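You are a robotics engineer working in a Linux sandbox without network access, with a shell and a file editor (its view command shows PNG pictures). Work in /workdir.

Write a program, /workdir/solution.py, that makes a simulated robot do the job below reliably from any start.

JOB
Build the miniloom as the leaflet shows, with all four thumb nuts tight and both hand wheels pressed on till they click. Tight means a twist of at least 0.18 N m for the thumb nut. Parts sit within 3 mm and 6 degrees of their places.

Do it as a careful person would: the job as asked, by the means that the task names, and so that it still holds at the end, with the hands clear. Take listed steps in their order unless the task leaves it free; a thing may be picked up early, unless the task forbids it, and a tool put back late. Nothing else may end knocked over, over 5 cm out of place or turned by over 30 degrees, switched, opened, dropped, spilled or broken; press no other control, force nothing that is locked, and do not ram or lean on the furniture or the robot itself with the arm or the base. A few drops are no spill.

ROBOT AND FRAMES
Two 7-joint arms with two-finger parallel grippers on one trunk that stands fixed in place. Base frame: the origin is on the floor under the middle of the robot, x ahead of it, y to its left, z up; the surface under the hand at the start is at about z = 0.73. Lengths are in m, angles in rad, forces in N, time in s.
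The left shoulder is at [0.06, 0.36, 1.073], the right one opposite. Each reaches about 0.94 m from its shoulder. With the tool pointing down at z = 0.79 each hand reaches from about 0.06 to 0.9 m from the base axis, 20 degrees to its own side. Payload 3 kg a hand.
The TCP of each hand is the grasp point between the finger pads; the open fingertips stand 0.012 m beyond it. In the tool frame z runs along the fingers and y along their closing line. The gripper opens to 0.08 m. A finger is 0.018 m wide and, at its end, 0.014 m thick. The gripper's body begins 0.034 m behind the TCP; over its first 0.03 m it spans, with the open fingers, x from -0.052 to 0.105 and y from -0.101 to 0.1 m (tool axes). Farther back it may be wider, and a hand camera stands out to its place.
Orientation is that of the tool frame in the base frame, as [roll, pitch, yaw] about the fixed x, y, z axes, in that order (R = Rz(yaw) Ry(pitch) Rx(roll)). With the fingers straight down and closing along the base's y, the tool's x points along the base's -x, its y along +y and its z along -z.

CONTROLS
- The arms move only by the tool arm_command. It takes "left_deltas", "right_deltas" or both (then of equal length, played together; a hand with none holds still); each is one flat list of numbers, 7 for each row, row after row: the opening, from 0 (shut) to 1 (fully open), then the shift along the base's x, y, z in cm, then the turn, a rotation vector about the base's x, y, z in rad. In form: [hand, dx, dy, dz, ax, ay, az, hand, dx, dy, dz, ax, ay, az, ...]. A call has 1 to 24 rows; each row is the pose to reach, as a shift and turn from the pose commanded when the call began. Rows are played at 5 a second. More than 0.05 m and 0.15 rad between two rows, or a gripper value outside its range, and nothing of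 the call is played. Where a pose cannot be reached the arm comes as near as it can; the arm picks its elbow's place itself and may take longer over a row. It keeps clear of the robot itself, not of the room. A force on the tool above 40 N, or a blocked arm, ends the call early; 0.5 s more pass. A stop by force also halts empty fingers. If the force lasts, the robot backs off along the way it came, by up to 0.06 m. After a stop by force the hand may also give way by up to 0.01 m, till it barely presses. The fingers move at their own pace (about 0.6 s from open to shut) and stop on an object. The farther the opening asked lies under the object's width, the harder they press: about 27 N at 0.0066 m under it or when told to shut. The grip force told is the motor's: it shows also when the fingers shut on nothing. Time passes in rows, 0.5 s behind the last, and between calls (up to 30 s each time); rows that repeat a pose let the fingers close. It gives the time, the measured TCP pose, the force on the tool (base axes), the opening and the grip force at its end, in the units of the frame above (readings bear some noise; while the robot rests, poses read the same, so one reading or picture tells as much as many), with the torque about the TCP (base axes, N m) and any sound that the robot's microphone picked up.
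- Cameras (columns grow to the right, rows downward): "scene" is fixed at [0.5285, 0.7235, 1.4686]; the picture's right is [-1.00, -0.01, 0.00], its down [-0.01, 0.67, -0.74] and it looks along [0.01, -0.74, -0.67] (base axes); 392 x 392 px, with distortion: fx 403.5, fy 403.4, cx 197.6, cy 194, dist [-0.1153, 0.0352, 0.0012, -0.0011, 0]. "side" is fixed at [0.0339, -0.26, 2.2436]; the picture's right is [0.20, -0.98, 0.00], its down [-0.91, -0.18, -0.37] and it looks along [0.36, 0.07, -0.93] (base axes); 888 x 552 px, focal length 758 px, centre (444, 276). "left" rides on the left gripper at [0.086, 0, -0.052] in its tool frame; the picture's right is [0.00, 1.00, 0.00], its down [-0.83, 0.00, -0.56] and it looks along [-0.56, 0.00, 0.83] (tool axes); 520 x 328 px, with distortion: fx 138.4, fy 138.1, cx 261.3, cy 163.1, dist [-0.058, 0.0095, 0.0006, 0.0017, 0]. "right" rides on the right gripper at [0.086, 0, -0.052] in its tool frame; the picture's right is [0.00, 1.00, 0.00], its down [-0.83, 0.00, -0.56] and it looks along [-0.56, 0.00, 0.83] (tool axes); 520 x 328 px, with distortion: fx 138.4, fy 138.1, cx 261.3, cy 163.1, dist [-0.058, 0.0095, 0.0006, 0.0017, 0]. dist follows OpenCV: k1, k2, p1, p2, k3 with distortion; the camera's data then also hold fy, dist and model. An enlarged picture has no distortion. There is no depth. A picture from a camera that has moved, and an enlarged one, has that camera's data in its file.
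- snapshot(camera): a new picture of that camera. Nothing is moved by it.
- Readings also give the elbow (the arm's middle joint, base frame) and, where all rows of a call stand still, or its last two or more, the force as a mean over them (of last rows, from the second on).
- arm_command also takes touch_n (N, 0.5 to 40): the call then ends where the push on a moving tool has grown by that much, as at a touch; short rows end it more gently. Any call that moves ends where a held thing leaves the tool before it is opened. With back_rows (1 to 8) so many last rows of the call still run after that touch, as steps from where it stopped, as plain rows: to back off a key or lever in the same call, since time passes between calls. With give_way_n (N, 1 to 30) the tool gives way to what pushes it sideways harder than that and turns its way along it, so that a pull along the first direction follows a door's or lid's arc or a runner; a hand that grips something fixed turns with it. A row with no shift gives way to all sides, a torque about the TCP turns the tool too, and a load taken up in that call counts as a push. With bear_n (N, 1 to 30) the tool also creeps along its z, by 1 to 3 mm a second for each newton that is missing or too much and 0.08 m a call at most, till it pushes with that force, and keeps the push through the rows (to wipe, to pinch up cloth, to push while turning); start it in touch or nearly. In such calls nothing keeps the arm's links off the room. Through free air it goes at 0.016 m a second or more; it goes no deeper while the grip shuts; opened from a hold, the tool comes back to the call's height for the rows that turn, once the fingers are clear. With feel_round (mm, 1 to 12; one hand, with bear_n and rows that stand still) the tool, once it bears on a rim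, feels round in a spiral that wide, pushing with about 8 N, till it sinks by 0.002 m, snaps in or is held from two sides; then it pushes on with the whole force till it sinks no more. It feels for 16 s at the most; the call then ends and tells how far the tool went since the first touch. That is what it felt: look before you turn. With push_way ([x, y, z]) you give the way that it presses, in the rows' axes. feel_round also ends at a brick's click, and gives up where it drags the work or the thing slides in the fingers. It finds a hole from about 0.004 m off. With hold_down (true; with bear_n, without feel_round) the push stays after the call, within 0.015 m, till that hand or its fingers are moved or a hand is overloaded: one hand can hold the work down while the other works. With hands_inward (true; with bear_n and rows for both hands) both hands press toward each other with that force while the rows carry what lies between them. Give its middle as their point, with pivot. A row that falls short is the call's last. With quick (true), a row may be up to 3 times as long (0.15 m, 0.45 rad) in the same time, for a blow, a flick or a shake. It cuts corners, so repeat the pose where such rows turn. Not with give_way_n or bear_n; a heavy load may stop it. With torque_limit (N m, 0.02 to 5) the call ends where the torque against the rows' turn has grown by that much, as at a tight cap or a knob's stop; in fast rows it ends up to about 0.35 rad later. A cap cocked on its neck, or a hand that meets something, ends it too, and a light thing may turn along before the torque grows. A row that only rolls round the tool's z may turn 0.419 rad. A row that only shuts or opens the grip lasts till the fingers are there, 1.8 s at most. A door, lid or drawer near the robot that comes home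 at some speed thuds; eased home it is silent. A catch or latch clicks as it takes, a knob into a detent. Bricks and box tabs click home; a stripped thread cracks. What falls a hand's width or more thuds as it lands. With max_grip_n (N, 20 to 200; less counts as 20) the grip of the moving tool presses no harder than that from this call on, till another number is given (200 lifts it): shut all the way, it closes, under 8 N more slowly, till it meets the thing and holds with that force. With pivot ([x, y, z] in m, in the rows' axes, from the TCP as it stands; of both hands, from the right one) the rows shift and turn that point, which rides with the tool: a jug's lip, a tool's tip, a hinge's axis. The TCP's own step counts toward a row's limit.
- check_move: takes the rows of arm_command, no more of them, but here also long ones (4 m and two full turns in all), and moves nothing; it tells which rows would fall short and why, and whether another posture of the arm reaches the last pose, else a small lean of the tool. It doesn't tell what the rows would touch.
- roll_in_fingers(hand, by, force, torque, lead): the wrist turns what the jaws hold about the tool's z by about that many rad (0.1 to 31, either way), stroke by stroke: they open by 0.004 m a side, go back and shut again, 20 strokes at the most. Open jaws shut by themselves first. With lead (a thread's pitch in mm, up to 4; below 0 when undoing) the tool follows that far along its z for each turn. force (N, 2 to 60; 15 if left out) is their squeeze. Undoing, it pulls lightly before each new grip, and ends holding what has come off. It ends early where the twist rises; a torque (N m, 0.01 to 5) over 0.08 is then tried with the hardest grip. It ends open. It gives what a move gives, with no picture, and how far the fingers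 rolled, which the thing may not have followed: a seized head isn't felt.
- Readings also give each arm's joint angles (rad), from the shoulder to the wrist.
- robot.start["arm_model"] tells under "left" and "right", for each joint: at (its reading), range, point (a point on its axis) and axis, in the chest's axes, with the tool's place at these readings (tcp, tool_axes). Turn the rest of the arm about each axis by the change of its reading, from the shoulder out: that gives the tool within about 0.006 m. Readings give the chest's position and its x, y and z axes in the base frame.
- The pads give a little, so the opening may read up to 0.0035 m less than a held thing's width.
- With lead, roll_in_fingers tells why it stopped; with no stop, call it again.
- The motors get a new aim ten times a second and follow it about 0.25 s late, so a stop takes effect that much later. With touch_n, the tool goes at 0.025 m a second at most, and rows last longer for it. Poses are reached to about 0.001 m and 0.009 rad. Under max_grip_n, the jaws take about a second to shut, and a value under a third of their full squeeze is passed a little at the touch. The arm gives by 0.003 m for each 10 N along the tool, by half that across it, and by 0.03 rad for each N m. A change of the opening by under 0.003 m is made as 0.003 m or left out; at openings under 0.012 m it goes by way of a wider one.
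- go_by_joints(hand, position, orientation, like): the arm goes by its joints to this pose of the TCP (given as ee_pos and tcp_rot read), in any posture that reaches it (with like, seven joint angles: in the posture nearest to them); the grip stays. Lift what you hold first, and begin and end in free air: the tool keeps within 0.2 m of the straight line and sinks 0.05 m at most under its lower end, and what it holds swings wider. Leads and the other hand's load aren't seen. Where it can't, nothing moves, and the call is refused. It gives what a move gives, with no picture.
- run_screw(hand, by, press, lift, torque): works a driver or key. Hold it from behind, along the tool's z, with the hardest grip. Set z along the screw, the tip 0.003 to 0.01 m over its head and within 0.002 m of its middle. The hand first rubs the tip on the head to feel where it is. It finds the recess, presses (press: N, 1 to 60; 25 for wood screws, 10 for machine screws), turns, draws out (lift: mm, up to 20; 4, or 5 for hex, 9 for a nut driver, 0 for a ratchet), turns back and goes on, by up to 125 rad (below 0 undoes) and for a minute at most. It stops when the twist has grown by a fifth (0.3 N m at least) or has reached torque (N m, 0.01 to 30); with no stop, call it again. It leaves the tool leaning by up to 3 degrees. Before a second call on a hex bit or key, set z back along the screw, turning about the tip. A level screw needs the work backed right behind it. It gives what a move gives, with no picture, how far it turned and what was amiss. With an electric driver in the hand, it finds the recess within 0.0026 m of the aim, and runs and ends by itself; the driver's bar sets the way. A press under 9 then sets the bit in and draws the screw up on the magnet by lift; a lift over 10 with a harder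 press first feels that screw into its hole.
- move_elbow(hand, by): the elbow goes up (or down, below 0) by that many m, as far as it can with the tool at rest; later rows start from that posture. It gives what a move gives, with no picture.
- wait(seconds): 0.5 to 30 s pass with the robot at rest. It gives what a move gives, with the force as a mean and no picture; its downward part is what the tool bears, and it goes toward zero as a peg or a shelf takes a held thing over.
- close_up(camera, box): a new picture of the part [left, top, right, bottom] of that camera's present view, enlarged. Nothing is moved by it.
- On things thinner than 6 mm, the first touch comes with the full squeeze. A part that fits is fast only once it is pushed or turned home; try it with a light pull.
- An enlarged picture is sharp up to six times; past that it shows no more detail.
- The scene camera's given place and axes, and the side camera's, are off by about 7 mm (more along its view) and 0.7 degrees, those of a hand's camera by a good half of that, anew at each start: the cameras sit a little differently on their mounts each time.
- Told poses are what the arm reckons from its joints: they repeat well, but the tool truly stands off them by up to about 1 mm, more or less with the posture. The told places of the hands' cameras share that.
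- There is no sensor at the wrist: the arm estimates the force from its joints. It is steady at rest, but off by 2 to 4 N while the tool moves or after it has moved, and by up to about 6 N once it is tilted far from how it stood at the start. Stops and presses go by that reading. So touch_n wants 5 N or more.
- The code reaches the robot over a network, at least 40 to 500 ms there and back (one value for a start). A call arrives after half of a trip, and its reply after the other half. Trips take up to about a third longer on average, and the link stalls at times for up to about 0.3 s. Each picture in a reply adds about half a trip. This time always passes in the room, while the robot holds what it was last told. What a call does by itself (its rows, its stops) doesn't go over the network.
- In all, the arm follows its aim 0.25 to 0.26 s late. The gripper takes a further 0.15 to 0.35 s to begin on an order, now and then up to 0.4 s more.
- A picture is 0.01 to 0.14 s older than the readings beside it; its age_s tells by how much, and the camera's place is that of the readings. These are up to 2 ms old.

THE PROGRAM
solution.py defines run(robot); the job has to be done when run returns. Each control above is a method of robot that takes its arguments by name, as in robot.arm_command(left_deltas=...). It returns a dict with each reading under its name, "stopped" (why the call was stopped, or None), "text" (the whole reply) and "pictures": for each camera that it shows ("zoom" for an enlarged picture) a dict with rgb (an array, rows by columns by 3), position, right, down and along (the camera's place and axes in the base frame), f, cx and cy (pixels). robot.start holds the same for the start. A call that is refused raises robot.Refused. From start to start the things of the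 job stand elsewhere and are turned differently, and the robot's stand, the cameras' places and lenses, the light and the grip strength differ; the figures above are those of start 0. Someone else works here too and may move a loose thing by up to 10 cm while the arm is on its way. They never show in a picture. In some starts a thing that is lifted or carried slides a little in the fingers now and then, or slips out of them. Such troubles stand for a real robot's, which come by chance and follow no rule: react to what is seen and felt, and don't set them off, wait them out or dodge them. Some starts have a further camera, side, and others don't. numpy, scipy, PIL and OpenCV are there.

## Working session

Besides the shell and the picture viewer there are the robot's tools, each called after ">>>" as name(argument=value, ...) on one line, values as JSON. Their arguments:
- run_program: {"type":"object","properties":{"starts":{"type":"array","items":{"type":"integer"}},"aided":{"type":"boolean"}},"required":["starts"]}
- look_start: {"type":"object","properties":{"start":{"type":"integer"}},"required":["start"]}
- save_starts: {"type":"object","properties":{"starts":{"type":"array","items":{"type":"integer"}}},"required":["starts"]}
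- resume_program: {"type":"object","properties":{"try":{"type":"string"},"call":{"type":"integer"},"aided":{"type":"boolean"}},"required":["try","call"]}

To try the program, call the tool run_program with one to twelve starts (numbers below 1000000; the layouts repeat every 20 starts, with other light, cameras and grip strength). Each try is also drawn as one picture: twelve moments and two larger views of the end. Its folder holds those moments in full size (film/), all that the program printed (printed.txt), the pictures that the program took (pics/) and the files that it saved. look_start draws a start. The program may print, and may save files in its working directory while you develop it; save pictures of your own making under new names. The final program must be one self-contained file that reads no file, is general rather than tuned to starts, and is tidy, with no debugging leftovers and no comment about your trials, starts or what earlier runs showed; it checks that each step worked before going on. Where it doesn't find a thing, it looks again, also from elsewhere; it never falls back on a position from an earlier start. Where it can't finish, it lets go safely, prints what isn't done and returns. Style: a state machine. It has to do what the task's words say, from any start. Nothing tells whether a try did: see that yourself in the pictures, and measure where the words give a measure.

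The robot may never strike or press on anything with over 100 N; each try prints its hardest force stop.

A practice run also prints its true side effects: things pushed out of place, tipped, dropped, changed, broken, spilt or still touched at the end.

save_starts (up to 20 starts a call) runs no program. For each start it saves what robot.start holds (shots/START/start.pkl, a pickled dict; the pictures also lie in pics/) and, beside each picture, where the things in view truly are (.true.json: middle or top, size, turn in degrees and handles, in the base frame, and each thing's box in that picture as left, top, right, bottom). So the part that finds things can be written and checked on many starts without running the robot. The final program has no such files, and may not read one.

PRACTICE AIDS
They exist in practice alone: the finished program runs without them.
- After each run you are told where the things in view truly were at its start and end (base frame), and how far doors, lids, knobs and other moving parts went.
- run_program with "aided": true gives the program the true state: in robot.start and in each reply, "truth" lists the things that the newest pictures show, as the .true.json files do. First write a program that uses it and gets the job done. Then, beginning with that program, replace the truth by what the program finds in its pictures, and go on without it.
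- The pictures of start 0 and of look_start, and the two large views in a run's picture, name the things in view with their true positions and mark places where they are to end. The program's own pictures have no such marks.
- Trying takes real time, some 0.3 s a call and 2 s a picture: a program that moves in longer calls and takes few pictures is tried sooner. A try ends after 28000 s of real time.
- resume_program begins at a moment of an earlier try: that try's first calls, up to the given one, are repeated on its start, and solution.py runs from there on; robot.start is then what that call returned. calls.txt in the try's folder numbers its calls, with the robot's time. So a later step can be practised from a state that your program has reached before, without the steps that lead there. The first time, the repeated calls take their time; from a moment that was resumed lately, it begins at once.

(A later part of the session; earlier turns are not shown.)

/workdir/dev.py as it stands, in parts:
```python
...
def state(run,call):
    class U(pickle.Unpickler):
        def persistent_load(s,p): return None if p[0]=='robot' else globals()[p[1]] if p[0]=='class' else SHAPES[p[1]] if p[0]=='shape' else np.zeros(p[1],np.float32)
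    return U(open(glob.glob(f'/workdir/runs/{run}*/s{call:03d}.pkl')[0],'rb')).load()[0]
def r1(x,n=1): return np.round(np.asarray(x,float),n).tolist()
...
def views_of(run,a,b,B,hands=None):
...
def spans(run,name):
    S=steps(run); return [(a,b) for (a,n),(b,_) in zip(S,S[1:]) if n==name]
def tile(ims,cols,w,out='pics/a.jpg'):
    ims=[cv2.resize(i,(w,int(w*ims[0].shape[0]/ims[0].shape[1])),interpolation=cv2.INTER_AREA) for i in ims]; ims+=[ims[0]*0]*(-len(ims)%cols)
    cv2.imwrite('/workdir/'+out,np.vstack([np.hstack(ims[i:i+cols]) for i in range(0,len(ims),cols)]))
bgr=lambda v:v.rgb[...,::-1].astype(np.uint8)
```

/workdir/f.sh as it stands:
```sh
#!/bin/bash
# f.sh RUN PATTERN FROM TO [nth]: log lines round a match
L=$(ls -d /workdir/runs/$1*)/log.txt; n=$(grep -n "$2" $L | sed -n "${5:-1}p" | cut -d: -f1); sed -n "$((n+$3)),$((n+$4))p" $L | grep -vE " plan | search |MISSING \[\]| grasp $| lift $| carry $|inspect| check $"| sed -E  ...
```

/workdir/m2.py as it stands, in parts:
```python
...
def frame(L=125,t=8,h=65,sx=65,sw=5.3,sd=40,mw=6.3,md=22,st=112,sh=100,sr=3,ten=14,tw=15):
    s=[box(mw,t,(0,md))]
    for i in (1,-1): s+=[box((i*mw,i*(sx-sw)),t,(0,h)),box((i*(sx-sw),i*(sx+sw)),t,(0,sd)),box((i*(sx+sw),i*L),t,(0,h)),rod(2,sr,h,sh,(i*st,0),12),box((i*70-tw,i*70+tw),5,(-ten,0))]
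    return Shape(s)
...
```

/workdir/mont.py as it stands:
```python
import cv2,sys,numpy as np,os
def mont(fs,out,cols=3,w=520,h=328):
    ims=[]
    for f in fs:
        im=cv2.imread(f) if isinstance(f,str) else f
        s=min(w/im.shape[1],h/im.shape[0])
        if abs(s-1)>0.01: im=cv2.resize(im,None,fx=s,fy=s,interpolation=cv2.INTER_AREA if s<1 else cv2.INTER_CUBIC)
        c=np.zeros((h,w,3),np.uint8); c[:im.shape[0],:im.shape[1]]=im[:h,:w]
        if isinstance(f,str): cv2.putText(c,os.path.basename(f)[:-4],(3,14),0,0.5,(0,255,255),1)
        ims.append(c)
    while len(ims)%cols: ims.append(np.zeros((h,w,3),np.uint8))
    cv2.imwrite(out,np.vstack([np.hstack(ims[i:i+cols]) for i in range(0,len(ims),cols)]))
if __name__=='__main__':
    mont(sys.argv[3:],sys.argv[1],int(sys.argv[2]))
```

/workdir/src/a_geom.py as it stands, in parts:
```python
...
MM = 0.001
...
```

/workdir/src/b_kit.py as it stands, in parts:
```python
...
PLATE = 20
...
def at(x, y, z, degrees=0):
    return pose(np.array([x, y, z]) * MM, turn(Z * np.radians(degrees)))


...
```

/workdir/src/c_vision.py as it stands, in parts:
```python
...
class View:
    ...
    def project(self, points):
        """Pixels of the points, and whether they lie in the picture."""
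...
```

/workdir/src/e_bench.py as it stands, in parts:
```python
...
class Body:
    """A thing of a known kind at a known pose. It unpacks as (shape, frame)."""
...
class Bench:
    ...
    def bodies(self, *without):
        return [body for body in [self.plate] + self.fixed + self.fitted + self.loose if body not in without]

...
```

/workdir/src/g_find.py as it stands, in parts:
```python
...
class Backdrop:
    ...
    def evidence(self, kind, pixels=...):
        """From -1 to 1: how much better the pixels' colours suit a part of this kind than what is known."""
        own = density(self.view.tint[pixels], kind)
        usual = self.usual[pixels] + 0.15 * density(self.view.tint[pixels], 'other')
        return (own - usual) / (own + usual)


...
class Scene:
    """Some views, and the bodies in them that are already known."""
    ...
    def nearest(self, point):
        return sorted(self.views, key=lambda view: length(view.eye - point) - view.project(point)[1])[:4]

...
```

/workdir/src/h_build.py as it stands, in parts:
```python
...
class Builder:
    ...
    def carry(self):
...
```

```bash
cd /workdir && ./f.sh 027_start54 "t590 .* screw" -32 2; ls runs/027_start54 | grep -v '^s[0-9]\|^o[0-9]'
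```

```text
   locate rail [0.94 0.97 0.95] [1.2 -0.5 0 0 -0 -1.5]
290 t514 approach == right nut mid 0 pitch 0 cost 1.1 from [-139 -238 -14] to [-108 -92 95] 
   locate nut [0.93 0.93 0.97] [-0.5 -1.3 0.1 -0 -0 -42.3]
303 t537 sight short -88.4 err [-31.2 -147.8 0 5.6 7.3 -2518.7] F [-2 1.2 -1] w 24.7
   DROP nut sight [-131 -202 141]
   heard: heard: thud
306 t544 recover  q [-0 -0.2 0.3 2.8 0.1 0.5 0.4]
   cand nut False [0.93 0.96 0.89] [498 -349 733] [0.1 0.06 0.99]
318 t560 approach == right nut mid 0 pitch 0 cost 1.1 from [-57 -263 -14] to [-108 -92 95] 
   locate nut [0.77 0.73 0.92] [-0.1 -2 -0.2 -0 0 3]
327 t577 sight short -89.3 err [50.5 -174 0 -1.6 8.2 -348.5] F [-1.4 2.8 -0.9] w 25.0
   held [0.74 0.65] 56 [0.5 -0.2 0.4 0 1.3 -0]
   loom [0.72 0.67] 507 [0.9 -0.2 -0.2 1 1.7 -2.6]
330 t581 align short 35.6 err [-1 -3 0 4.7 1.9 4.4] F [-0.7 0.9 1.5] w 25.0
   held [0.79 0.72] 62 [-2 -0.6 1.7 0.2 -45.2 -0.1]
   loom [0.76 0.72] 575 [1.3 0.1 -0.2 0.9 2.1 -4.1]
   held [0.8 0.7] 60 [-0.3 0.2 0 -0.1 1.5 -0]
   loom [0.79 0.74] 677 [0.9 -0.1 -0.1 0.7 3.3 -2.4]
334 t586 insert short 17.5 err [-0.2 0.1 0 -7.2 2.2 -3] F [-0.9 0.1 -0.8] w 25.0 q [0.6 0 -0.2 2.6 -0.1 0.5 -1.1]
336 t590 screw short -1.8 err [0.4 0 0 2.8 1.2 4.1] F [-0.5 -0.1 2.4] w 25.0 h -1.8 proofs 0 roll -0.3 gf 43.5
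340 t601 regrip short -2.9 err [0.1 0.3 0 1.5 -6.6 -2764.1] F [-0.5 0.2 0.9] w 36.9 h 0.3 proofs 0 roll 2.3 gf 0.0
343 t605 screw short -1.5 err [0.5 1 0 32.3 36.8 1896.9] F [-0.4 1.9 -0.7] w 36.9 h 0.3 proofs 0 roll -2.2 gf 0.1
calls.txt
film
film.png
log.txt
looks.pkl
pics
printed.txt
solution.py
```

```bash
cd /workdir && ls runs/027_start54/o3[0-4]*; python3 -c "
from dev import *
B=state('027_start54',318)
V=views_of('027_start54',306,345,B)
print([v.n for v in V])
ims=[]
for v in V:
    if v.n<=318:
        p=v.project(np.array([.498,-.349,.736]))[0]; x,y=np.int32(p); ims.append(cv2.resize(bgr(v)[max(y-40,0):y+40,max(x-60,0):x+60],(480,320),interpolation=cv2.INTER_CUBIC))
    else: ims.append(cv2.resize(bgr(v),(480,320)))
tile(ims,4,400)"
```

```text
runs/027_start54/o318_found_nut.jpg
runs/027_start54/o323_nut.jpg
runs/027_start54/o330_loom.jpg
runs/027_start54/o332_loom.jpg
runs/027_start54/o334_loom.jpg
[311, 313, 316, 318, 322, 323, 330, 332, 334, 342]
```

View /workdir/pics/a.jpg

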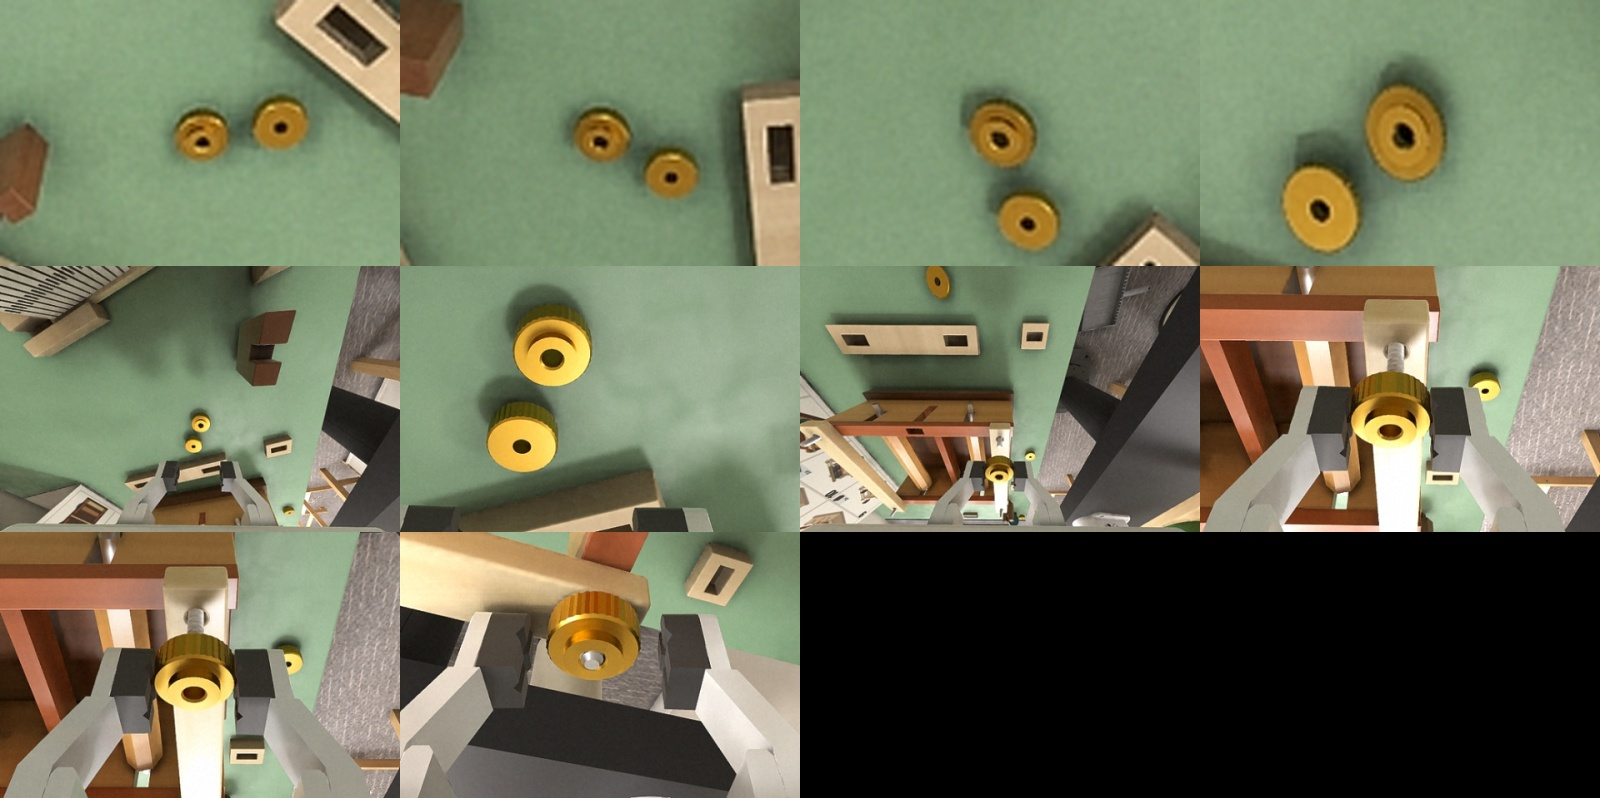

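```bash
cd /workdir; sed -n 60,194p src/c_vision.py; ./f.sh 027_start58 "DROP beam" 0 14; ./f.sh 027_start53 "DROP wheel" 0 30
```

```text
            free[free] = ~shape.hides(carry(into, self.eye), carry(into, points[free]), 0.5 * MM)
        return free


def sample(image, pixels):
    pixels = np.asarray(pixels, np.float32)
    return cv2.remap(image, pixels[..., 0], pixels[..., 1], cv2.INTER_LINEAR, borderMode=cv2.BORDER_REPLICATE)


class Edges:
    """The edge points of one body that one view shows, to be matched with the picture."""

    def __init__(self, view, shape, frame, others):
        self.view, self.shape = view, shape
        index, outline = shape.edges_seen_from(carry(inverse(frame), view.eye))
        points = carry(frame, shape.points[index])
        keep = view.project(points)[1]
        keep[keep] = view.unhidden(points[keep], others)
        self.index, self.outline = index[keep], outline[keep]

    def match(self, frame, reach):
        """For each point: its place, the way across its edge, how far off (m) the picture's
        edge lies that way, the size of a pixel there, and the edge's strength."""
        view = self.view
        points = carry(frame, self.shape.points[self.index])
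        tangents = self.shape.tangents[self.index] @ frame[:3, :3].T
        across = unit(np.cross(tangents, points - view.eye))
        pixels = view.project(points)[0]
        along = unit(view.project(points + 1e-4 * tangents)[0] - pixels)
        normal = along[:, ::-1] * (1, -1)
        scale = ((view.project(points + 1e-4 * across)[0] - pixels) * normal).sum(1) / 1e-4
        normal, scale = normal * np.sign(scale)[:, None], np.maximum(np.abs(scale), 1)
        span = np.clip(reach * scale, 2, 40)
        steps = np.arange(-np.ceil(span.max()) - 2, np.ceil(span.max()) + 3)
        line = pixels[:, None] + steps[None, :, None] * normal[:, None]
        profile = sum(sample(view.contrast, line + side * along[:, None]) for side in (-1.0, 0.0, 1.0)) / 3
        slope = length(profile[:, 2:] - profile[:, :-2])
        slope /= profile[:, :, 0].mean(1, keepdims=True) + 40
        before, middle, after, steps = slope[:, :-2], slope[:, 1:-1], slope[:, 2:], steps[2:-2]
        peaks = (middle >= before) & (middle > after) & (np.abs(steps) <= span[:, None])
        best = np.argmax(peaks * np.sqrt(middle) * np.exp(-(steps / span[:, None]) ** 2), 1)
        pick = np.arange(len(best)), best
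        bend = np.minimum(before[pick] + after[pick] - 2 * middle[pick], -1e-9)
        offset = steps[best] + np.clip(0.5 * (before[pick] - after[pick]) / bend, -0.5, 0.5)
        return points, across, offset / scale, 1 / scale, middle[pick] * peaks[pick]

    def equations(self, frame, reach):
        """Points, ways across, misses and their weights."""
        points, across, miss, pixel, strength = self.match(frame, reach)
        trust = np.clip(strength / 0.1 - 0.2, 0, 1) * np.where(self.outline, 1, 0.3)
        return points, across, miss, trust / (pixel ** 2 + (0.5 * MM) ** 2)


def robust_step(rows, miss, weight, scale, stiffness, strayed):
    """A least-squares step that sheds outliers; a prior pulls back what has strayed."""
    step = np.zeros(rows.shape[1])
    for width in (2 * scale, scale, scale, scale):
        share = weight / (1 + ((miss - rows @ step) / width) ** 2) ** 2
        weighted = rows * share[:, None]
        step = np.linalg.solve(weighted.T @ rows + np.diag(stiffness), weighted.T @ miss - stiffness * strayed)
    return step


class Fit:
    """The outcome of fitting shapes to pictures. `quality` is the share of their outline
    that the pictures confirm, `weakest` that share for the worst confirmed direction."""

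    def __init__(self, frame, matches, slack):
        self.frame, self.quality, self.weakest, self.count = frame, 0.0, 0.0, 0
        if not matches:
            return
        _, across, miss, pixel, strength = (np.concatenate(column) for column in zip(*matches))
        self.count = len(miss)
        if self.count < 10:
            return
        good = np.clip(strength / 0.06 - 0.5, 0, 1) * np.exp(-(miss / (slack * MM + 0.6 * pixel)) ** 4)
        self.quality = good.mean()
        bearing = (across @ frame[:3, :3]) ** 2
        self.weakest = ((good @ bearing + 0.3) / (bearing.sum(0) + 0.6)).min()

    @property
    def merit(self):
        return self.quality + self.weakest


def fit(members, frame, views, others, freedom, reaches, axes=np.eye(3), expected=None, slack=0.6):
    """Fits rigidly joined (shape, place) members to the views, starting at `frame`.
    `freedom` is the spread allowed (3 x mm, 3 x degrees, along `axes`) about `expected`;
    `reaches` are the search widths (mm), round by round; `slack` (mm) is how far off an edge still counts."""
    expected = frame if expected is None else expected
    stiffness = 1 / np.r_[np.array(freedom[:3]) * MM, np.radians(freedom[3:])] ** 2
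    both = np.kron(np.eye(2), axes)

    def gather():
        placed = [(shape, frame @ place) for shape, place in members]
        found = [(Edges(view, *placed[i], placed[:i] + placed[i + 1:] + list(others)), members[i][1])
                 for view in views for i in range(len(members))]
        return [(edges, place) for edges, place in found if len(edges.index)]

    seen, seen_at = gather(), frame
    for reach in reaches:
        if not seen:
            break
        points, across, miss, weight = (np.concatenate(column) for column in zip(
            *[edges.equations(frame @ place, reach * MM) for edges, place in seen]))
        rows = np.hstack([across, np.cross(points - frame[:3, 3], across)]) @ both
        step = robust_step(rows, miss, 0.3 * weight, max(0.4 * reach, 0.5) * MM, stiffness,
                           step_between(expected, frame) @ both)
        frame = nudged(frame, both @ step)
        if length(step_between(seen_at, frame) * (1, 1, 1, 0.05, 0.05, 0.05)) > 3 * MM:
            seen, seen_at = gather(), frame
    return Fit(frame, [[column[edges.outline] for column in edges.match(frame @ place, (1.4 + slack) * MM)]
                       for edges, place in seen], slack)


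def fit_mount(views, plate):
    """Finds how a hand's camera truly sits, and the plate, from views with the wrist turned.
    Returns how well the worst view agrees, the mount and the plate."""
    mount, expected = np.eye(4), plate
    stiffness = 1 / np.array([0.02, 0.02, 1e-5, 1e-5, 1e-5, 0.1] + [0.004] * 3 + [0.007] * 3) ** 2
    for reach in np.geomspace(22, 1.5, 14):
        rows, misses, weights = [], [], []
        for view in views:
            view.remount(mount)
            points, across, miss, weight = Edges(view, SHAPES['base'], plate, ()).equations(plate, reach * MM)
            told = view.told[:3, :3]
            rows.append(np.hstack([across, np.cross(points - plate[:3, 3], across),
                                   -across @ told, -np.cross(points - view.eye, across) @ told]))
            misses.append(miss)
            weights.append(weight)
        step = robust_step(np.vstack(rows), np.concatenate(misses), 0.1 * np.concatenate(weights),
                           0.5 * reach * MM, stiffness,
                           np.r_[step_between(expected, plate), step_between(np.eye(4), mount)])
        plate, mount = nudged(plate, step[:6]), nudged(mount, step[6:])
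    return min(fit([(SHAPES['base'], ALONE)], plate, [view], (), [1] * 6, ()).quality for view in views), mount, plate
   DROP beam sight [-66 10 123]
224 t439 recover  q [0.4 0.6 0.2 1.8 -0.1 0.8 -0.8]
   loom [0.83 0.76] 3185 [0.1 -0.1 -0.1 -1 -1.5 -1.1]
   cand beam False [0.77 0.86 0.67] [590 -35 795] [-0 -0 1]
237 t465 approach == right beam mid -6 pitch 25 cost 2.7 from [-65 -1 45] to [65 -0 46] 
   locate beam [0.53 0.61 0.49] [0.3 1.2 0 -0 -0 1.1]
245 t479 sight short 18.9 err [-130 -10 0 -7.5 7.4 3137] F [-0.7 -1.9 -3.3] w 25.6
   DROP wheel sight [-66 -150 100]
   heard: heard: thud
803 t1693 recover  q [-0.4 0.3 0.8 2.5 0.9 0.4 -2.1]
   loom [0.78 0.77] 1725 [2 0 -0 -2.7 -0.4 -6.4]
   cand wheel False [0.8 0.9 0.6] [399 -426 761] [0 0 1]
815 t1716 approach == right wheel mid -6 pitch -30 cost 1.2 from [-157 -392 11] to [-64 -106 46] 
   locate wheel [0.8 0.81 0.91] [1.5 0.4 -0.2 -0 0 -11.7]
825 t1737 sight short 305.4 err [-89.4 0.5 -36.3 1.2 6.1 8.5] F [-1.6 2.2 0.7] w 40.9
   held [0.98 0.96] 100 [-1.8 -0.4 -1 0.2 2.7 0.2]
   loom [0.7 0.54] 234 [4.2 1.8 0.1 -0.4 -0 -15.6]
829 t1744 brace short 36.3 err [-1.2 0 1.9 -3.9 -1.3 9.3] F [0 0.8 1.7] w 40.9
834 t1757 align short 36.3 err [-1.2 0 1.9 -3.9 -1.3 9.3] F [0 0.8 1.7] w 40.9
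   held [0.94 0.92] 100 [-0.2 -0.1 -0.5 0 1.5 0]
   loom [0.73 0.46] 253 [4.6 2.7 0.6 -1.1 -0.1 -17.1]
836 t1759 insert short 19.2 err [0.9 -0 0.1 -4.7 -0.2 0.5] F [-1 -1.1 1.3] w 40.9 q [-0.5 0.5 0.8 2.5 0.8 0.2 -2.1]
   stop: stopped in row 7 (right hand): touch
      at [0 -10.4 0]
   stop: stopped in row 3 (right hand): it sank and bears again or is held from two sides; the commanded pose is now t
   feel: the right tool went since the first touch: [-0.004 0.0111 -0.0013] | stopped in row 3 (right hand): it sank and bears again or is held from t
      at [-3.9 1.7 -1.3]
   held [0.94 0.9] 100 [0.4 -0.1 0.1 0 -0.6 0.1]
   loom [0.76 0.7] 265 [1.4 1.6 -0.3 0.1 -1.1 -13.5]
841 t1772 align short 21.6 err [-1.1 0 -0.3 1.7 -0.4 -1.9] F [-0.3 1.9 1.2] w 40.9
```

```bash
cd /workdir && ./f.sh 027_start53 "DROP wheel" 31 120 | grep -v "stop:\|feel:\|  at \|loom" | head -48; ls runs/027_start53/o[89]*found*
```

```text
   held [0.97 0.94] 100 [1 -0 -0.7 0 -1.1 -0.1]
843 t1775 insert short 19.7 err [0.6 -0 -0.1 2.8 -3.5 0.1] F [0 -1.2 1.5] w 40.9 q [-0.5 0.5 0.8 2.5 0.8 0.2 -2.1]
845 t1780 press short -0.9 err [0.5 -0 -0.1 2.8 -2.6 0.6] F [-0.7 -2.2 1] w 40.9
   heard: heard: snap
851 t1789 release short -4.1 err [-0.6 0 -0.1 0.8 -1.7 -1.9] F [-0.7 0.5 0.9] w 40.9
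856 t1798 approach == right wheel mid -6 pitch -30 cost 1.4 from [-156 378 11] to [65 -105 43] 
   locate wheel [0.01 0.35 -0.95] [1.3 0.2 0 0 -0 60.7]
   MISSING ['wheel'] 0
876 t1836 survey 
   cand wheel False [0.91 0.96 0.8] [492 -156 748] [-0.65 -0.28 -0.71]
898 t1884 approach == right wheel mid -4 pitch 77 cost 5.7 from [-64 -121 -2] to [-42 -282 -7] ASIDE
   locate wheel [0.83 0.82 0.89] [-1 -2.5 -0 -0 -0 -247.2]
910 t1916 lay_down short 40.0 err [0.1 0.1 0 -1.5 -2.3 1.2] F [-1.2 -0.7 0.9] w 32.2
912 t1921 recover  q [0.2 0.4 -0.2 2.6 -0.3 -0.2 0.4]
   cand wheel False [0.41 0.38 0.57] [515 -317 737] [1 -0 -0]
   cand wheel False [0.91 0.91 0.95] [508 -320 735] [-1 0.08 -0.03]
922 t1937 approach == left wheel mid 0 pitch 0 cost 7.4 from [-48 -285 -7] to [-104 35 328] HANDOVER
   locate wheel [0.58 0.52 0.79] [0.5 -1.2 -0.1 0 -0 3.6]
937 t1979 hand_over short -0.1 err [-0.5 -0.6 0 -1.9 4.1 -5.4] F [3.7 -0.4 -1.2] w 40.5
   held [0.99 0.97] 60 [-6.3 0.2 4.5 -0.2 21.7 0]
   held [0.64 0.51] 100 [-2.3 0.3 -1 -0.1 -221.9 -0]
948 t2006 sight short -136.4 err [-172.8 3.1 279 709.3 176.4 -247.9] F [2 0 1.9] w 40.7
   held [0.61 0.49] 102 [0.2 -0.6 0 0.2 1.8 0.5]
951 t2013 brace short 41.6 err [5.1 -0.2 -3.2 0.7 3.2 14.1] F [-2 1.5 2.1] w 40.7
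956 t2027 align short 41.6 err [5.1 -0.2 -3.2 0.7 3.2 14.1] F [-2 1.5 2.1] w 40.7
   held [0.59 0.46] 102 [0.3 -0.2 -0.4 0.1 -0.5 0.3]
   held [0.61 0.52] 102 [-0.1 -0.2 0.4 0 -16 0.1]
960 t2033 insert short 17.9 err [0.7 -0 -0.6 16.5 -9.8 6.8] F [-1.4 -3.2 2.1] w 40.7 q [0.4 0.5 -0 2.1 0.7 0.5 -1.8]
   held [0.64 0.57] 102 [0.2 0.2 -0.5 -0.1 -0.4 -0.1]
966 t2073 align short 19.6 err [-1.8 0.1 -2.3 6.9 19.9 -2.4] F [-1.7 0.9 1.5] w 40.7
   held [0.6 0.48] 100 [0.7 -0 -0.5 0 1.2 0.1]
   held [0.6 0.47] 102 [0.2 -0.1 0.1 0 1.6 0.2]
970 t2079 insert short 18.0 err [-0.1 0 -0.2 -4.5 0.8 8] F [-2 -1.3 0.4] w 40.7 q [0.3 0.5 0 2.1 0.6 0.5 -1.7]
   held [0.61 0.55] 100 [-0.8 0.4 0.6 -0.2 -43.3 -0.2]
975 t2102 align short 18.3 err [-2.6 0.2 -1.9 44.4 14.6 5] F [-1.3 1.6 2.3] w 40.7
   held [0.6 0.5] 100 [-0 -0.2 0.2 0 1.4 0.1]
977 t2105 insert short 20.1 err [-0.3 0 -0.7 -1.5 0.9 -2.6] F [-2.3 -0.8 3.1] w 40.7 q [0.3 0.5 0 2.1 0.5 0.4 -1.6]
980 t2127 recover  q [0.3 0.5 0 2.1 0.5 0.4 -1.6]
980 t2127 withdraw 
985 t2139 sight short 18.5 err [-0 0 2.8 2.8 5.5 2.9] F [-1.8 0.6 1.4] w 40.7
   held [0.61 0.52] 100 [0.2 0.3 0.2 -0.2 1.5 -0.3]
988 t2143 brace short 37.3 err [-2.5 0.1 -0 -4.5 4.3 -21.9] F [-1.3 1 2.7] w 40.7
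993 t2156 align short 37.3 err [-2.5 0.1 -0 -4.5 4.3 -21.9] F [-1.3 1 2.7] w 40.7
   held [0.62 0.54] 100 [-0 -0.2 -0.3 0.1 0.5 0.1]
runs/027_start53/o815_found_wheel.jpg
runs/027_start53/o898_found_wheel.jpg
runs/027_start53/o922_found_wheel.jpg
```

```bash
cd /workdir && python3 -c "
from dev import *
B=state('027_start53',922)
V=views_of('027_start53',912,960,B)
print([v.n for v in V])
ims=[]
for v in V:
    if v.n<=922:
        p=v.project(np.array([.508,-.320,.736]))[0]; x,y=np.int32(p); ims.append(cv2.resize(bgr(v)[max(y-50,0):y+50,max(x-75,0):x+75],(480,320),interpolation=cv2.INTER_CUBIC))
    else: ims.append(cv2.resize(bgr(v),(480,320)))
tile(ims[:12],4,400)"
```

```text
[915, 917, 919, 922, 930, 931, 938, 948, 951, 958, 960]
```

View /workdir/pics/a.jpg

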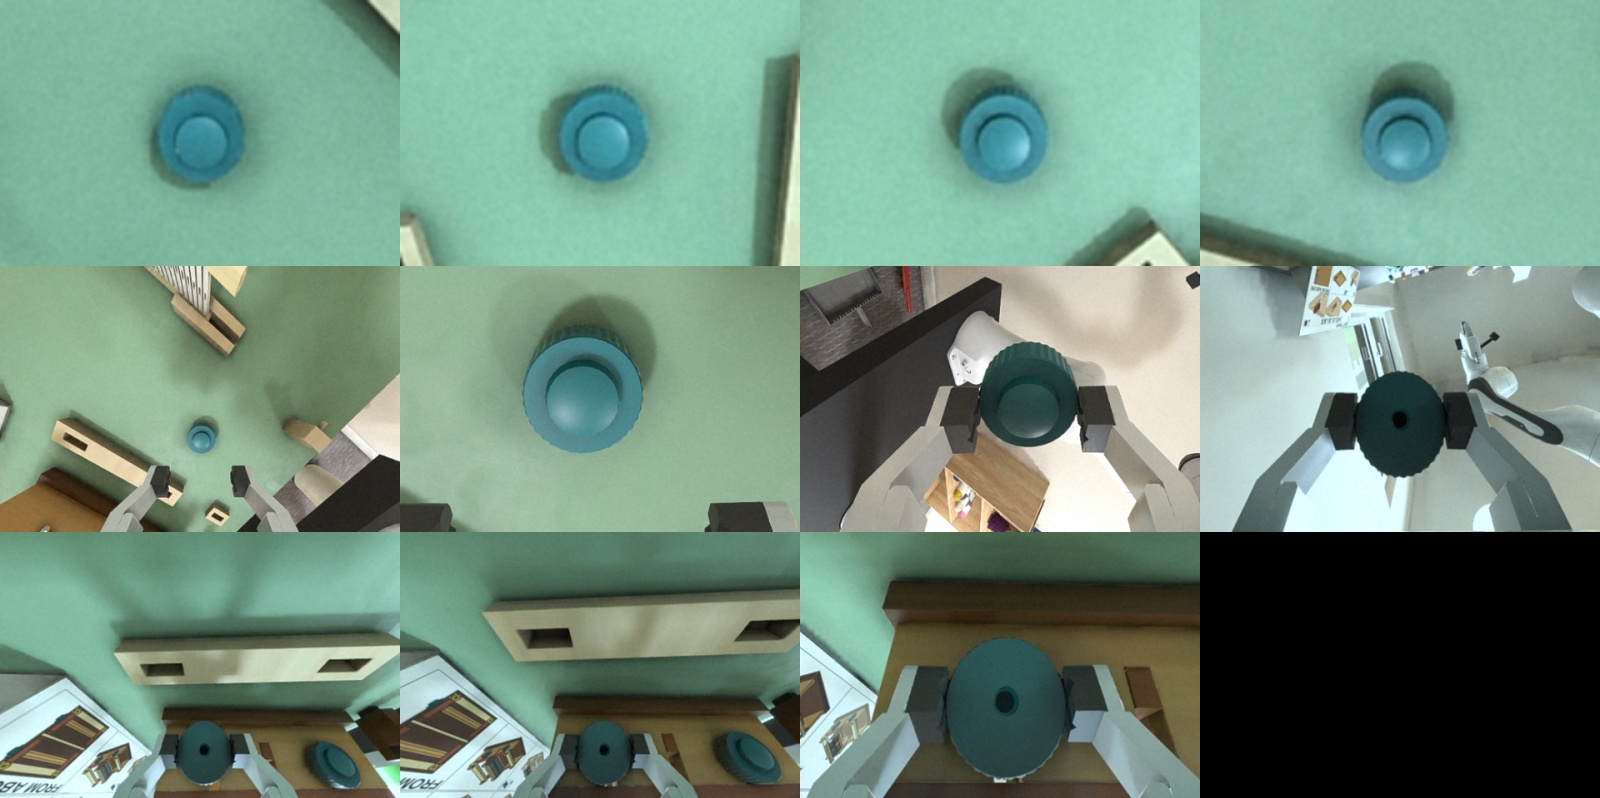

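```bash
cd /workdir && cat ed.py t_find.py t_drop.py par.sh; sed -n 1,59p src/c_vision.py
```

```text
def ed(p,*pairs):
    p='/workdir/'+p; s=open(p).read()
    for a,b in zip(pairs[::2],pairs[1::2]):
        assert s.count(a)>=1,('missing',a)
        s=s.replace(a,b)
    open(p,'w').write(s)
def sub(p,start,end,new):
    p='/workdir/'+p; s=open(p).read(); i=s.index(start); j=s.index(end,i+1) if end else len(s)
    open(p,'w').write(s[:i]+new+s[j:])
from dev import *
import time
from tr import truth
REC=[]; _b=Scene.best_of
def bo(s,k,f,l):
    r=_b(s,k,f,l)
    if r: REC.append((k,r))
    return r
Scene.best_of=bo
for r in sys.argv[1:]:
    s=int(r.split('start')[1]); sp=spans(r,'survey')
    if not sp: continue
    a,b=sp[0]; B=state(r,b); V=views_of(r,a,b,B,'LLLLRRRRRR'); t=time.process_time(); REC.clear()
    P=[true_body(t) for t in truth(s%20) if t['name'] in KN]
    bench=Bench(B.bench.plate.frame); bench.fixed.append(B.bench.fixed[-1])
    find_parts(bench,V,-np.inf,np.inf,[(k,bench.origin@p) for k,p in RESTING],True)
    err=lambda k,F:min([length((p.frame-F)[:2,3])*1e3 for p in P if p.kind==k]+[999])
    ok={id(p.frame) for p in bench.loose}
    f=lambda k,x:f"{k[:3]} {x.sure:.2f}({x.fit.quality:.2f},{x.fit.weakest:.2f},{x.support:.2f})e{err(k,x.frame):.0f}".replace('0.','.')
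    acc=sorted([(k,x) for k,x in REC if id(x.frame) in ok],key=lambda p:p[1].sure); rej=sorted([(k,x) for k,x in REC if id(x.frame) not in ok and not any(length(p.centre-x.frame[:3,3])<.003 and p.kind==k for p in bench.loose)],key=lambda p:-p[1].sure)
    print(s,f'{time.process_time()-t:.0f}s','MISS',[k for k in SEATS if bench.unfound(k)],'low',*[f(*p) for p in acc[:2]],'| off',*[f(k,x) for k,x in acc if err(k,x.frame)>3 and not(k in('nut','wheel') and err(k,x.frame)>30 and x.sure>.7)],'| rej',*[f(*p) for p in rej[:1]],flush=True)
from dev import *
import time
REC=[]; _b=Scene.best_of
def bo(s,k,f,l):
    r=_b(s,k,f,l); REC.append((k,len(f),r)); return r
Scene.best_of=bo
for arg in sys.argv[1:]:
    r,a=arg.split(':'); a,b=next(p for p in spans(r,'search') if p[0]==int(a)); B=state(r,a); V=views_of(r,a,b,B); bench=B.bench; REC.clear()
    c=(B.leads[0] if hasattr(B,'leads') else B.last_seen if B.last_seen is not None else np.array([.47,-.5]))[:2]
    bench.table=Body('table',bench.origin@at(0,0,-PLATE)); n=len(bench.loose); t=time.process_time()
    length(c-bench.plate.centre[:2])<.2 and B.measure_loom(V,6); find_parts(bench,V,c-.28,c+.28,[(k,bench.origin@p) for k,p in RESTING],False)
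    print(arg,f'{time.process_time()-t:.0f}s',len(bench.loose)-n,*[f"{k} {m}:"+(f"{x.sure:.2f}({x.fit.quality:.2f},{x.fit.weakest:.2f},{x.support:.2f})" if x else '') for k,m,x in REC[:6]],*[(r1(p.centre*1e3,0),r1(p.frame[2,:3],2)) for p in bench.loose[n:]])
    P=bench.loose[n:] or [Body(k,x.frame) for k,m,x in sorted([q for q in REC if q[2]],key=lambda q:-q[2].sure)[:1]]
    v=sorted(V,key=lambda v:length(v.eye[:2]-c))[1]; im=overlay(v,[tuple(p) for p in P],2,bench.fitted); cv2.putText(im,arg+' '+str(len(bench.loose)-n),(5,30),0,1,(0,0,255),2); cv2.imwrite(f"/tmp/d_{arg.replace(':','_')}.jpg",im)
#!/bin/bash
# par.sh script args...: two processes, half the arguments each
export OMP_NUM_THREADS=1 OPENBLAS_NUM_THREADS=1; s=$1; shift; n=$(( ($#+1)/2 ))
(timeout 560 python3 $s "${@:1:$n}" > /tmp/a 2>&1 & timeout 560 python3 $s "${@:$((n+1))}" > /tmp/b 2>&1; wait); cat /tmp/a /tmp/b


# ---------------------------------------------------------------- pictures

CONTRAST = np.array([[0.33, 0.34, 0.33], [1.2, -1.2, 0], [0.3, 0.3, -0.6]], np.float32)


def tints(rgb):
    """Two logarithmic colour ratios and the brightness, each against the green table top."""
    logs = np.log(cv2.GaussianBlur(rgb, (0, 0), 0.8) + 6)
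    tint = np.dstack([logs[..., 0] - logs[..., 1], logs[..., 1] - logs[..., 2], logs[..., :2].max(-1)])
    green = (tint[..., 0] < -0.08) & (tint[..., 1] > 0.12)
    table = np.median(tint[green], 0) if green.mean() > 0.02 else np.array([-0.25, 0.3, 4.9])
    return (tint - table).astype(np.float32)


class View:
    """A picture with its camera. `mount` corrects the told place of the camera."""

    def __init__(self, picture, mount=None, blockers=()):
        self.rgb = np.asarray(picture['rgb'], np.float32)
        self.contrast = cv2.GaussianBlur(self.rgb @ CONTRAST.T, (0, 0), 0.7)
        self.tint = tints(self.rgb)
        axes = np.array([picture[name] for name in ('right', 'down', 'along')], float).T
        self.told = pose(picture['position'], Rotation.from_matrix(axes).as_matrix())
        self.focal = np.array([picture['f'], picture.get('fy', picture['f'])], float)
        self.centre = np.array([picture['cx'], picture['cy']], float) - 0.5
        self.dist = np.asarray(picture.get('dist', np.zeros(5)), float)
        self.blockers = list(blockers)
        self.remount(np.eye(4) if mount is None else mount)

    def remount(self, mount):
        self.camera = self.told @ mount
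        self.eye = self.camera[:3, 3]

    def project(self, points):
        """Pixels of the points, and whether they lie in the picture."""
        local = carry(inverse(self.camera), points)
        flat = local[..., :2] / np.maximum(local[..., 2:], 1e-3)
        square = np.minimum((flat ** 2).sum(-1, keepdims=True), 6)
        pixels = flat * (1 + self.dist[0] * square + self.dist[1] * square ** 2) * self.focal + self.centre
        size = np.array(self.rgb.shape[1::-1])
        return pixels, (local[..., 2] > 0.02) & ((pixels > 2) & (pixels < size - 3)).all(-1)

    def heights(self, shape, frame):
        """For each pixel of an enlarged picture: the height at which its line of sight meets the body, or 0."""
        heights = np.zeros(self.rgb.shape[:2], np.float32)
        for solid in shape.solids:
            outline = cv2.convexHull(np.int32(np.clip(self.project(carry(frame, solid.corners))[0], -3e4, 3e4)))
            rows, columns = np.nonzero(cv2.fillConvexPoly(np.zeros(heights.shape, np.uint8), outline, 1))
            rays = np.c_[(np.c_[columns, rows] - self.centre) / self.focal, np.ones(len(rows))] @ self.camera[:3, :3].T
            met = self.eye[2] + solid.meets(carry(inverse(frame), self.eye), rays @ frame[:3, :3]) * -np.abs(rays[:, 2])
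            heights[rows, columns] = np.maximum(heights[rows, columns], met)
        return heights

    def unhidden(self, points, bodies):
        free = np.ones(len(points), bool)
        for shape, frame in list(bodies) + self.blockers:
            into = inverse(frame)
```

```bash
cd /workdir && cat > /tmp/t_tip.py <<'E'
from dev import *
def tip_shows(S,frame,kind):
    points,odds=carry(frame,np.outer([103,105,107],X*MM)),[]
    views=S.nearest(frame[:3,3])
    for b in S.backdrops:
        px,inside=b.view.project(points); idx=tuple(np.int32(np.round(px[inside])).T[::-1])
        if b.view in views and inside.all() and (b.height[idx]<points[:,2]).all(): odds.append(b.evidence(kind,idx).mean())
    return np.median(odds) if odds else 0
for arg in sys.argv[1:]:
    r,a=arg.split(':')
    sp=spans(r,'survey')[:1] if a=='0' else [p for p in spans(r,'search') if p[0]>=int(a)][:1]
    if not sp: continue
    a,b=sp[0]; B=state(r,b); V=views_of(r,a,b,B)
    out=[]
    for p in B.bench.loose:
        if p.kind=='beam':
            S=Scene(Scene.nearest(type('x',(),{'views':V}),p.centre),Body('table',B.bench.origin@at(0,0,-PLATE)),B.bench.bodies(p))
            out.append([r1([tip_shows(S,p.frame@at(0,0,0,h),k) for h in (0,180)],1) for k in ('other','rail')])
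    print(arg,*out,flush=True)
E
grep -n -A1 "DROP beam" runs/02[57]*/log.txt | grep -v "^--" | cut -c1-90 | head -20; ./par.sh /tmp/t_tip.py $(ls runs | grep -E "^027" | sed 's/$/:0/') 027_start58:224
```

```text
runs/025_start46/log.txt:105:   DROP beam sight [-31.0, 87.0, 138.0]
runs/025_start46/log.txt-106-183 t341 r316 recover  q [0.2, 0.3, 0.4, 2.2, -0.2, 0.7, -1.2
runs/025_start48/log.txt:100:   DROP beam sight [55.0, 344.0, 138.0]
runs/025_start48/log.txt-101-   heard: heard: thud
runs/027_start50/log.txt:143:   DROP beam sight [13.0, 350.0, 138.0]
runs/027_start50/log.txt-144-   heard: heard: thud
runs/027_start52/log.txt:120:   DROP beam sight [19.0, -205.0, 151.0]
runs/027_start52/log.txt-121-   heard: heard: thud
runs/027_start53/log.txt:116:   DROP beam sight [35.0, -141.0, 140.0]
runs/027_start53/log.txt-117-177 t367 r385 recover  q [0.0, 0.3, 0.3, 2.2, -0.2, 0.7, -0.6
runs/027_start57/log.txt:103:   DROP beam sight [144.0, 317.0, 64.0]
runs/027_start57/log.txt-104-155 t290 r326 recover  q [0.0, 0.7, 0.1, 1.8, -0.1, 0.7, -2.9
runs/027_start58/log.txt:136:   DROP beam sight [-66.0, 10.0, 123.0]
runs/027_start58/log.txt-137-224 t439 r469 recover  q [0.4, 0.6, 0.2, 1.8, -0.1, 0.8, -0.8
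runs/027_start63/log.txt:136:   DROP beam sight [164.0, -353.0, 142.0]
runs/027_start63/log.txt-137-   heard: heard: thud
027_start49:0 [[0.7, -1.0], [0.9, -1.0]] [[0.7, -1.0], [0.9, -1.0]]
027_start50:0 [[0.7, -0.6], [0.9, -0.8]] [[0.7, -1.0], [0.8, -1.0]]
027_start51:0 [[0.7, -1.0], [0.9, -1.0]] [[0.7, -1.0], [0.8, -1.0]]
027_start52:0 [[0.7, -1.0], [0.9, -1.0]] [[0.7, -0.8], [0.9, -0.8]]
027_start53:0 [[0.7, -1.0], [0.9, -1.0]] [[0.7, -0.9], [0.9, -1.0]]
027_start54:0 [[0.7, -1.0], [0.9, -1.0]] [[0.7, -1.0], [0.7, -1.0]]
027_start55:0 [[0.7, -0.9], [0.9, -0.9]] [[0.7, -1.0], [0.9, -1.0]]
027_start56:0 [[0.7, -0.8], [0.9, -0.8]] [[0.7, -1.0], [0.8, -1.0]]
027_start57:0 [[0.7, -0.8], [0.9, -0.9]] [[0.7, -0.9], [0.9, -1.0]]
027_start58:0 [[0.7, -1.0], [0.9, -1.0]] [[0.7, -1.0], [0.9, -1.0]]
027_start59:0 [[0.7, -1.0], [0.8, -1.0]] [[0.7, -1.0], [0.9, -1.0]]
027_start63:0 [[0.7, -1.0], [0.9, -1.0]] [[0.7, -0.9], [0.9, -0.9]]
027_start58:224 [[0.7, 0.0], [0.9, 0.0]] [[-0.1, 0.6], [-0.0, 0.9]]
```

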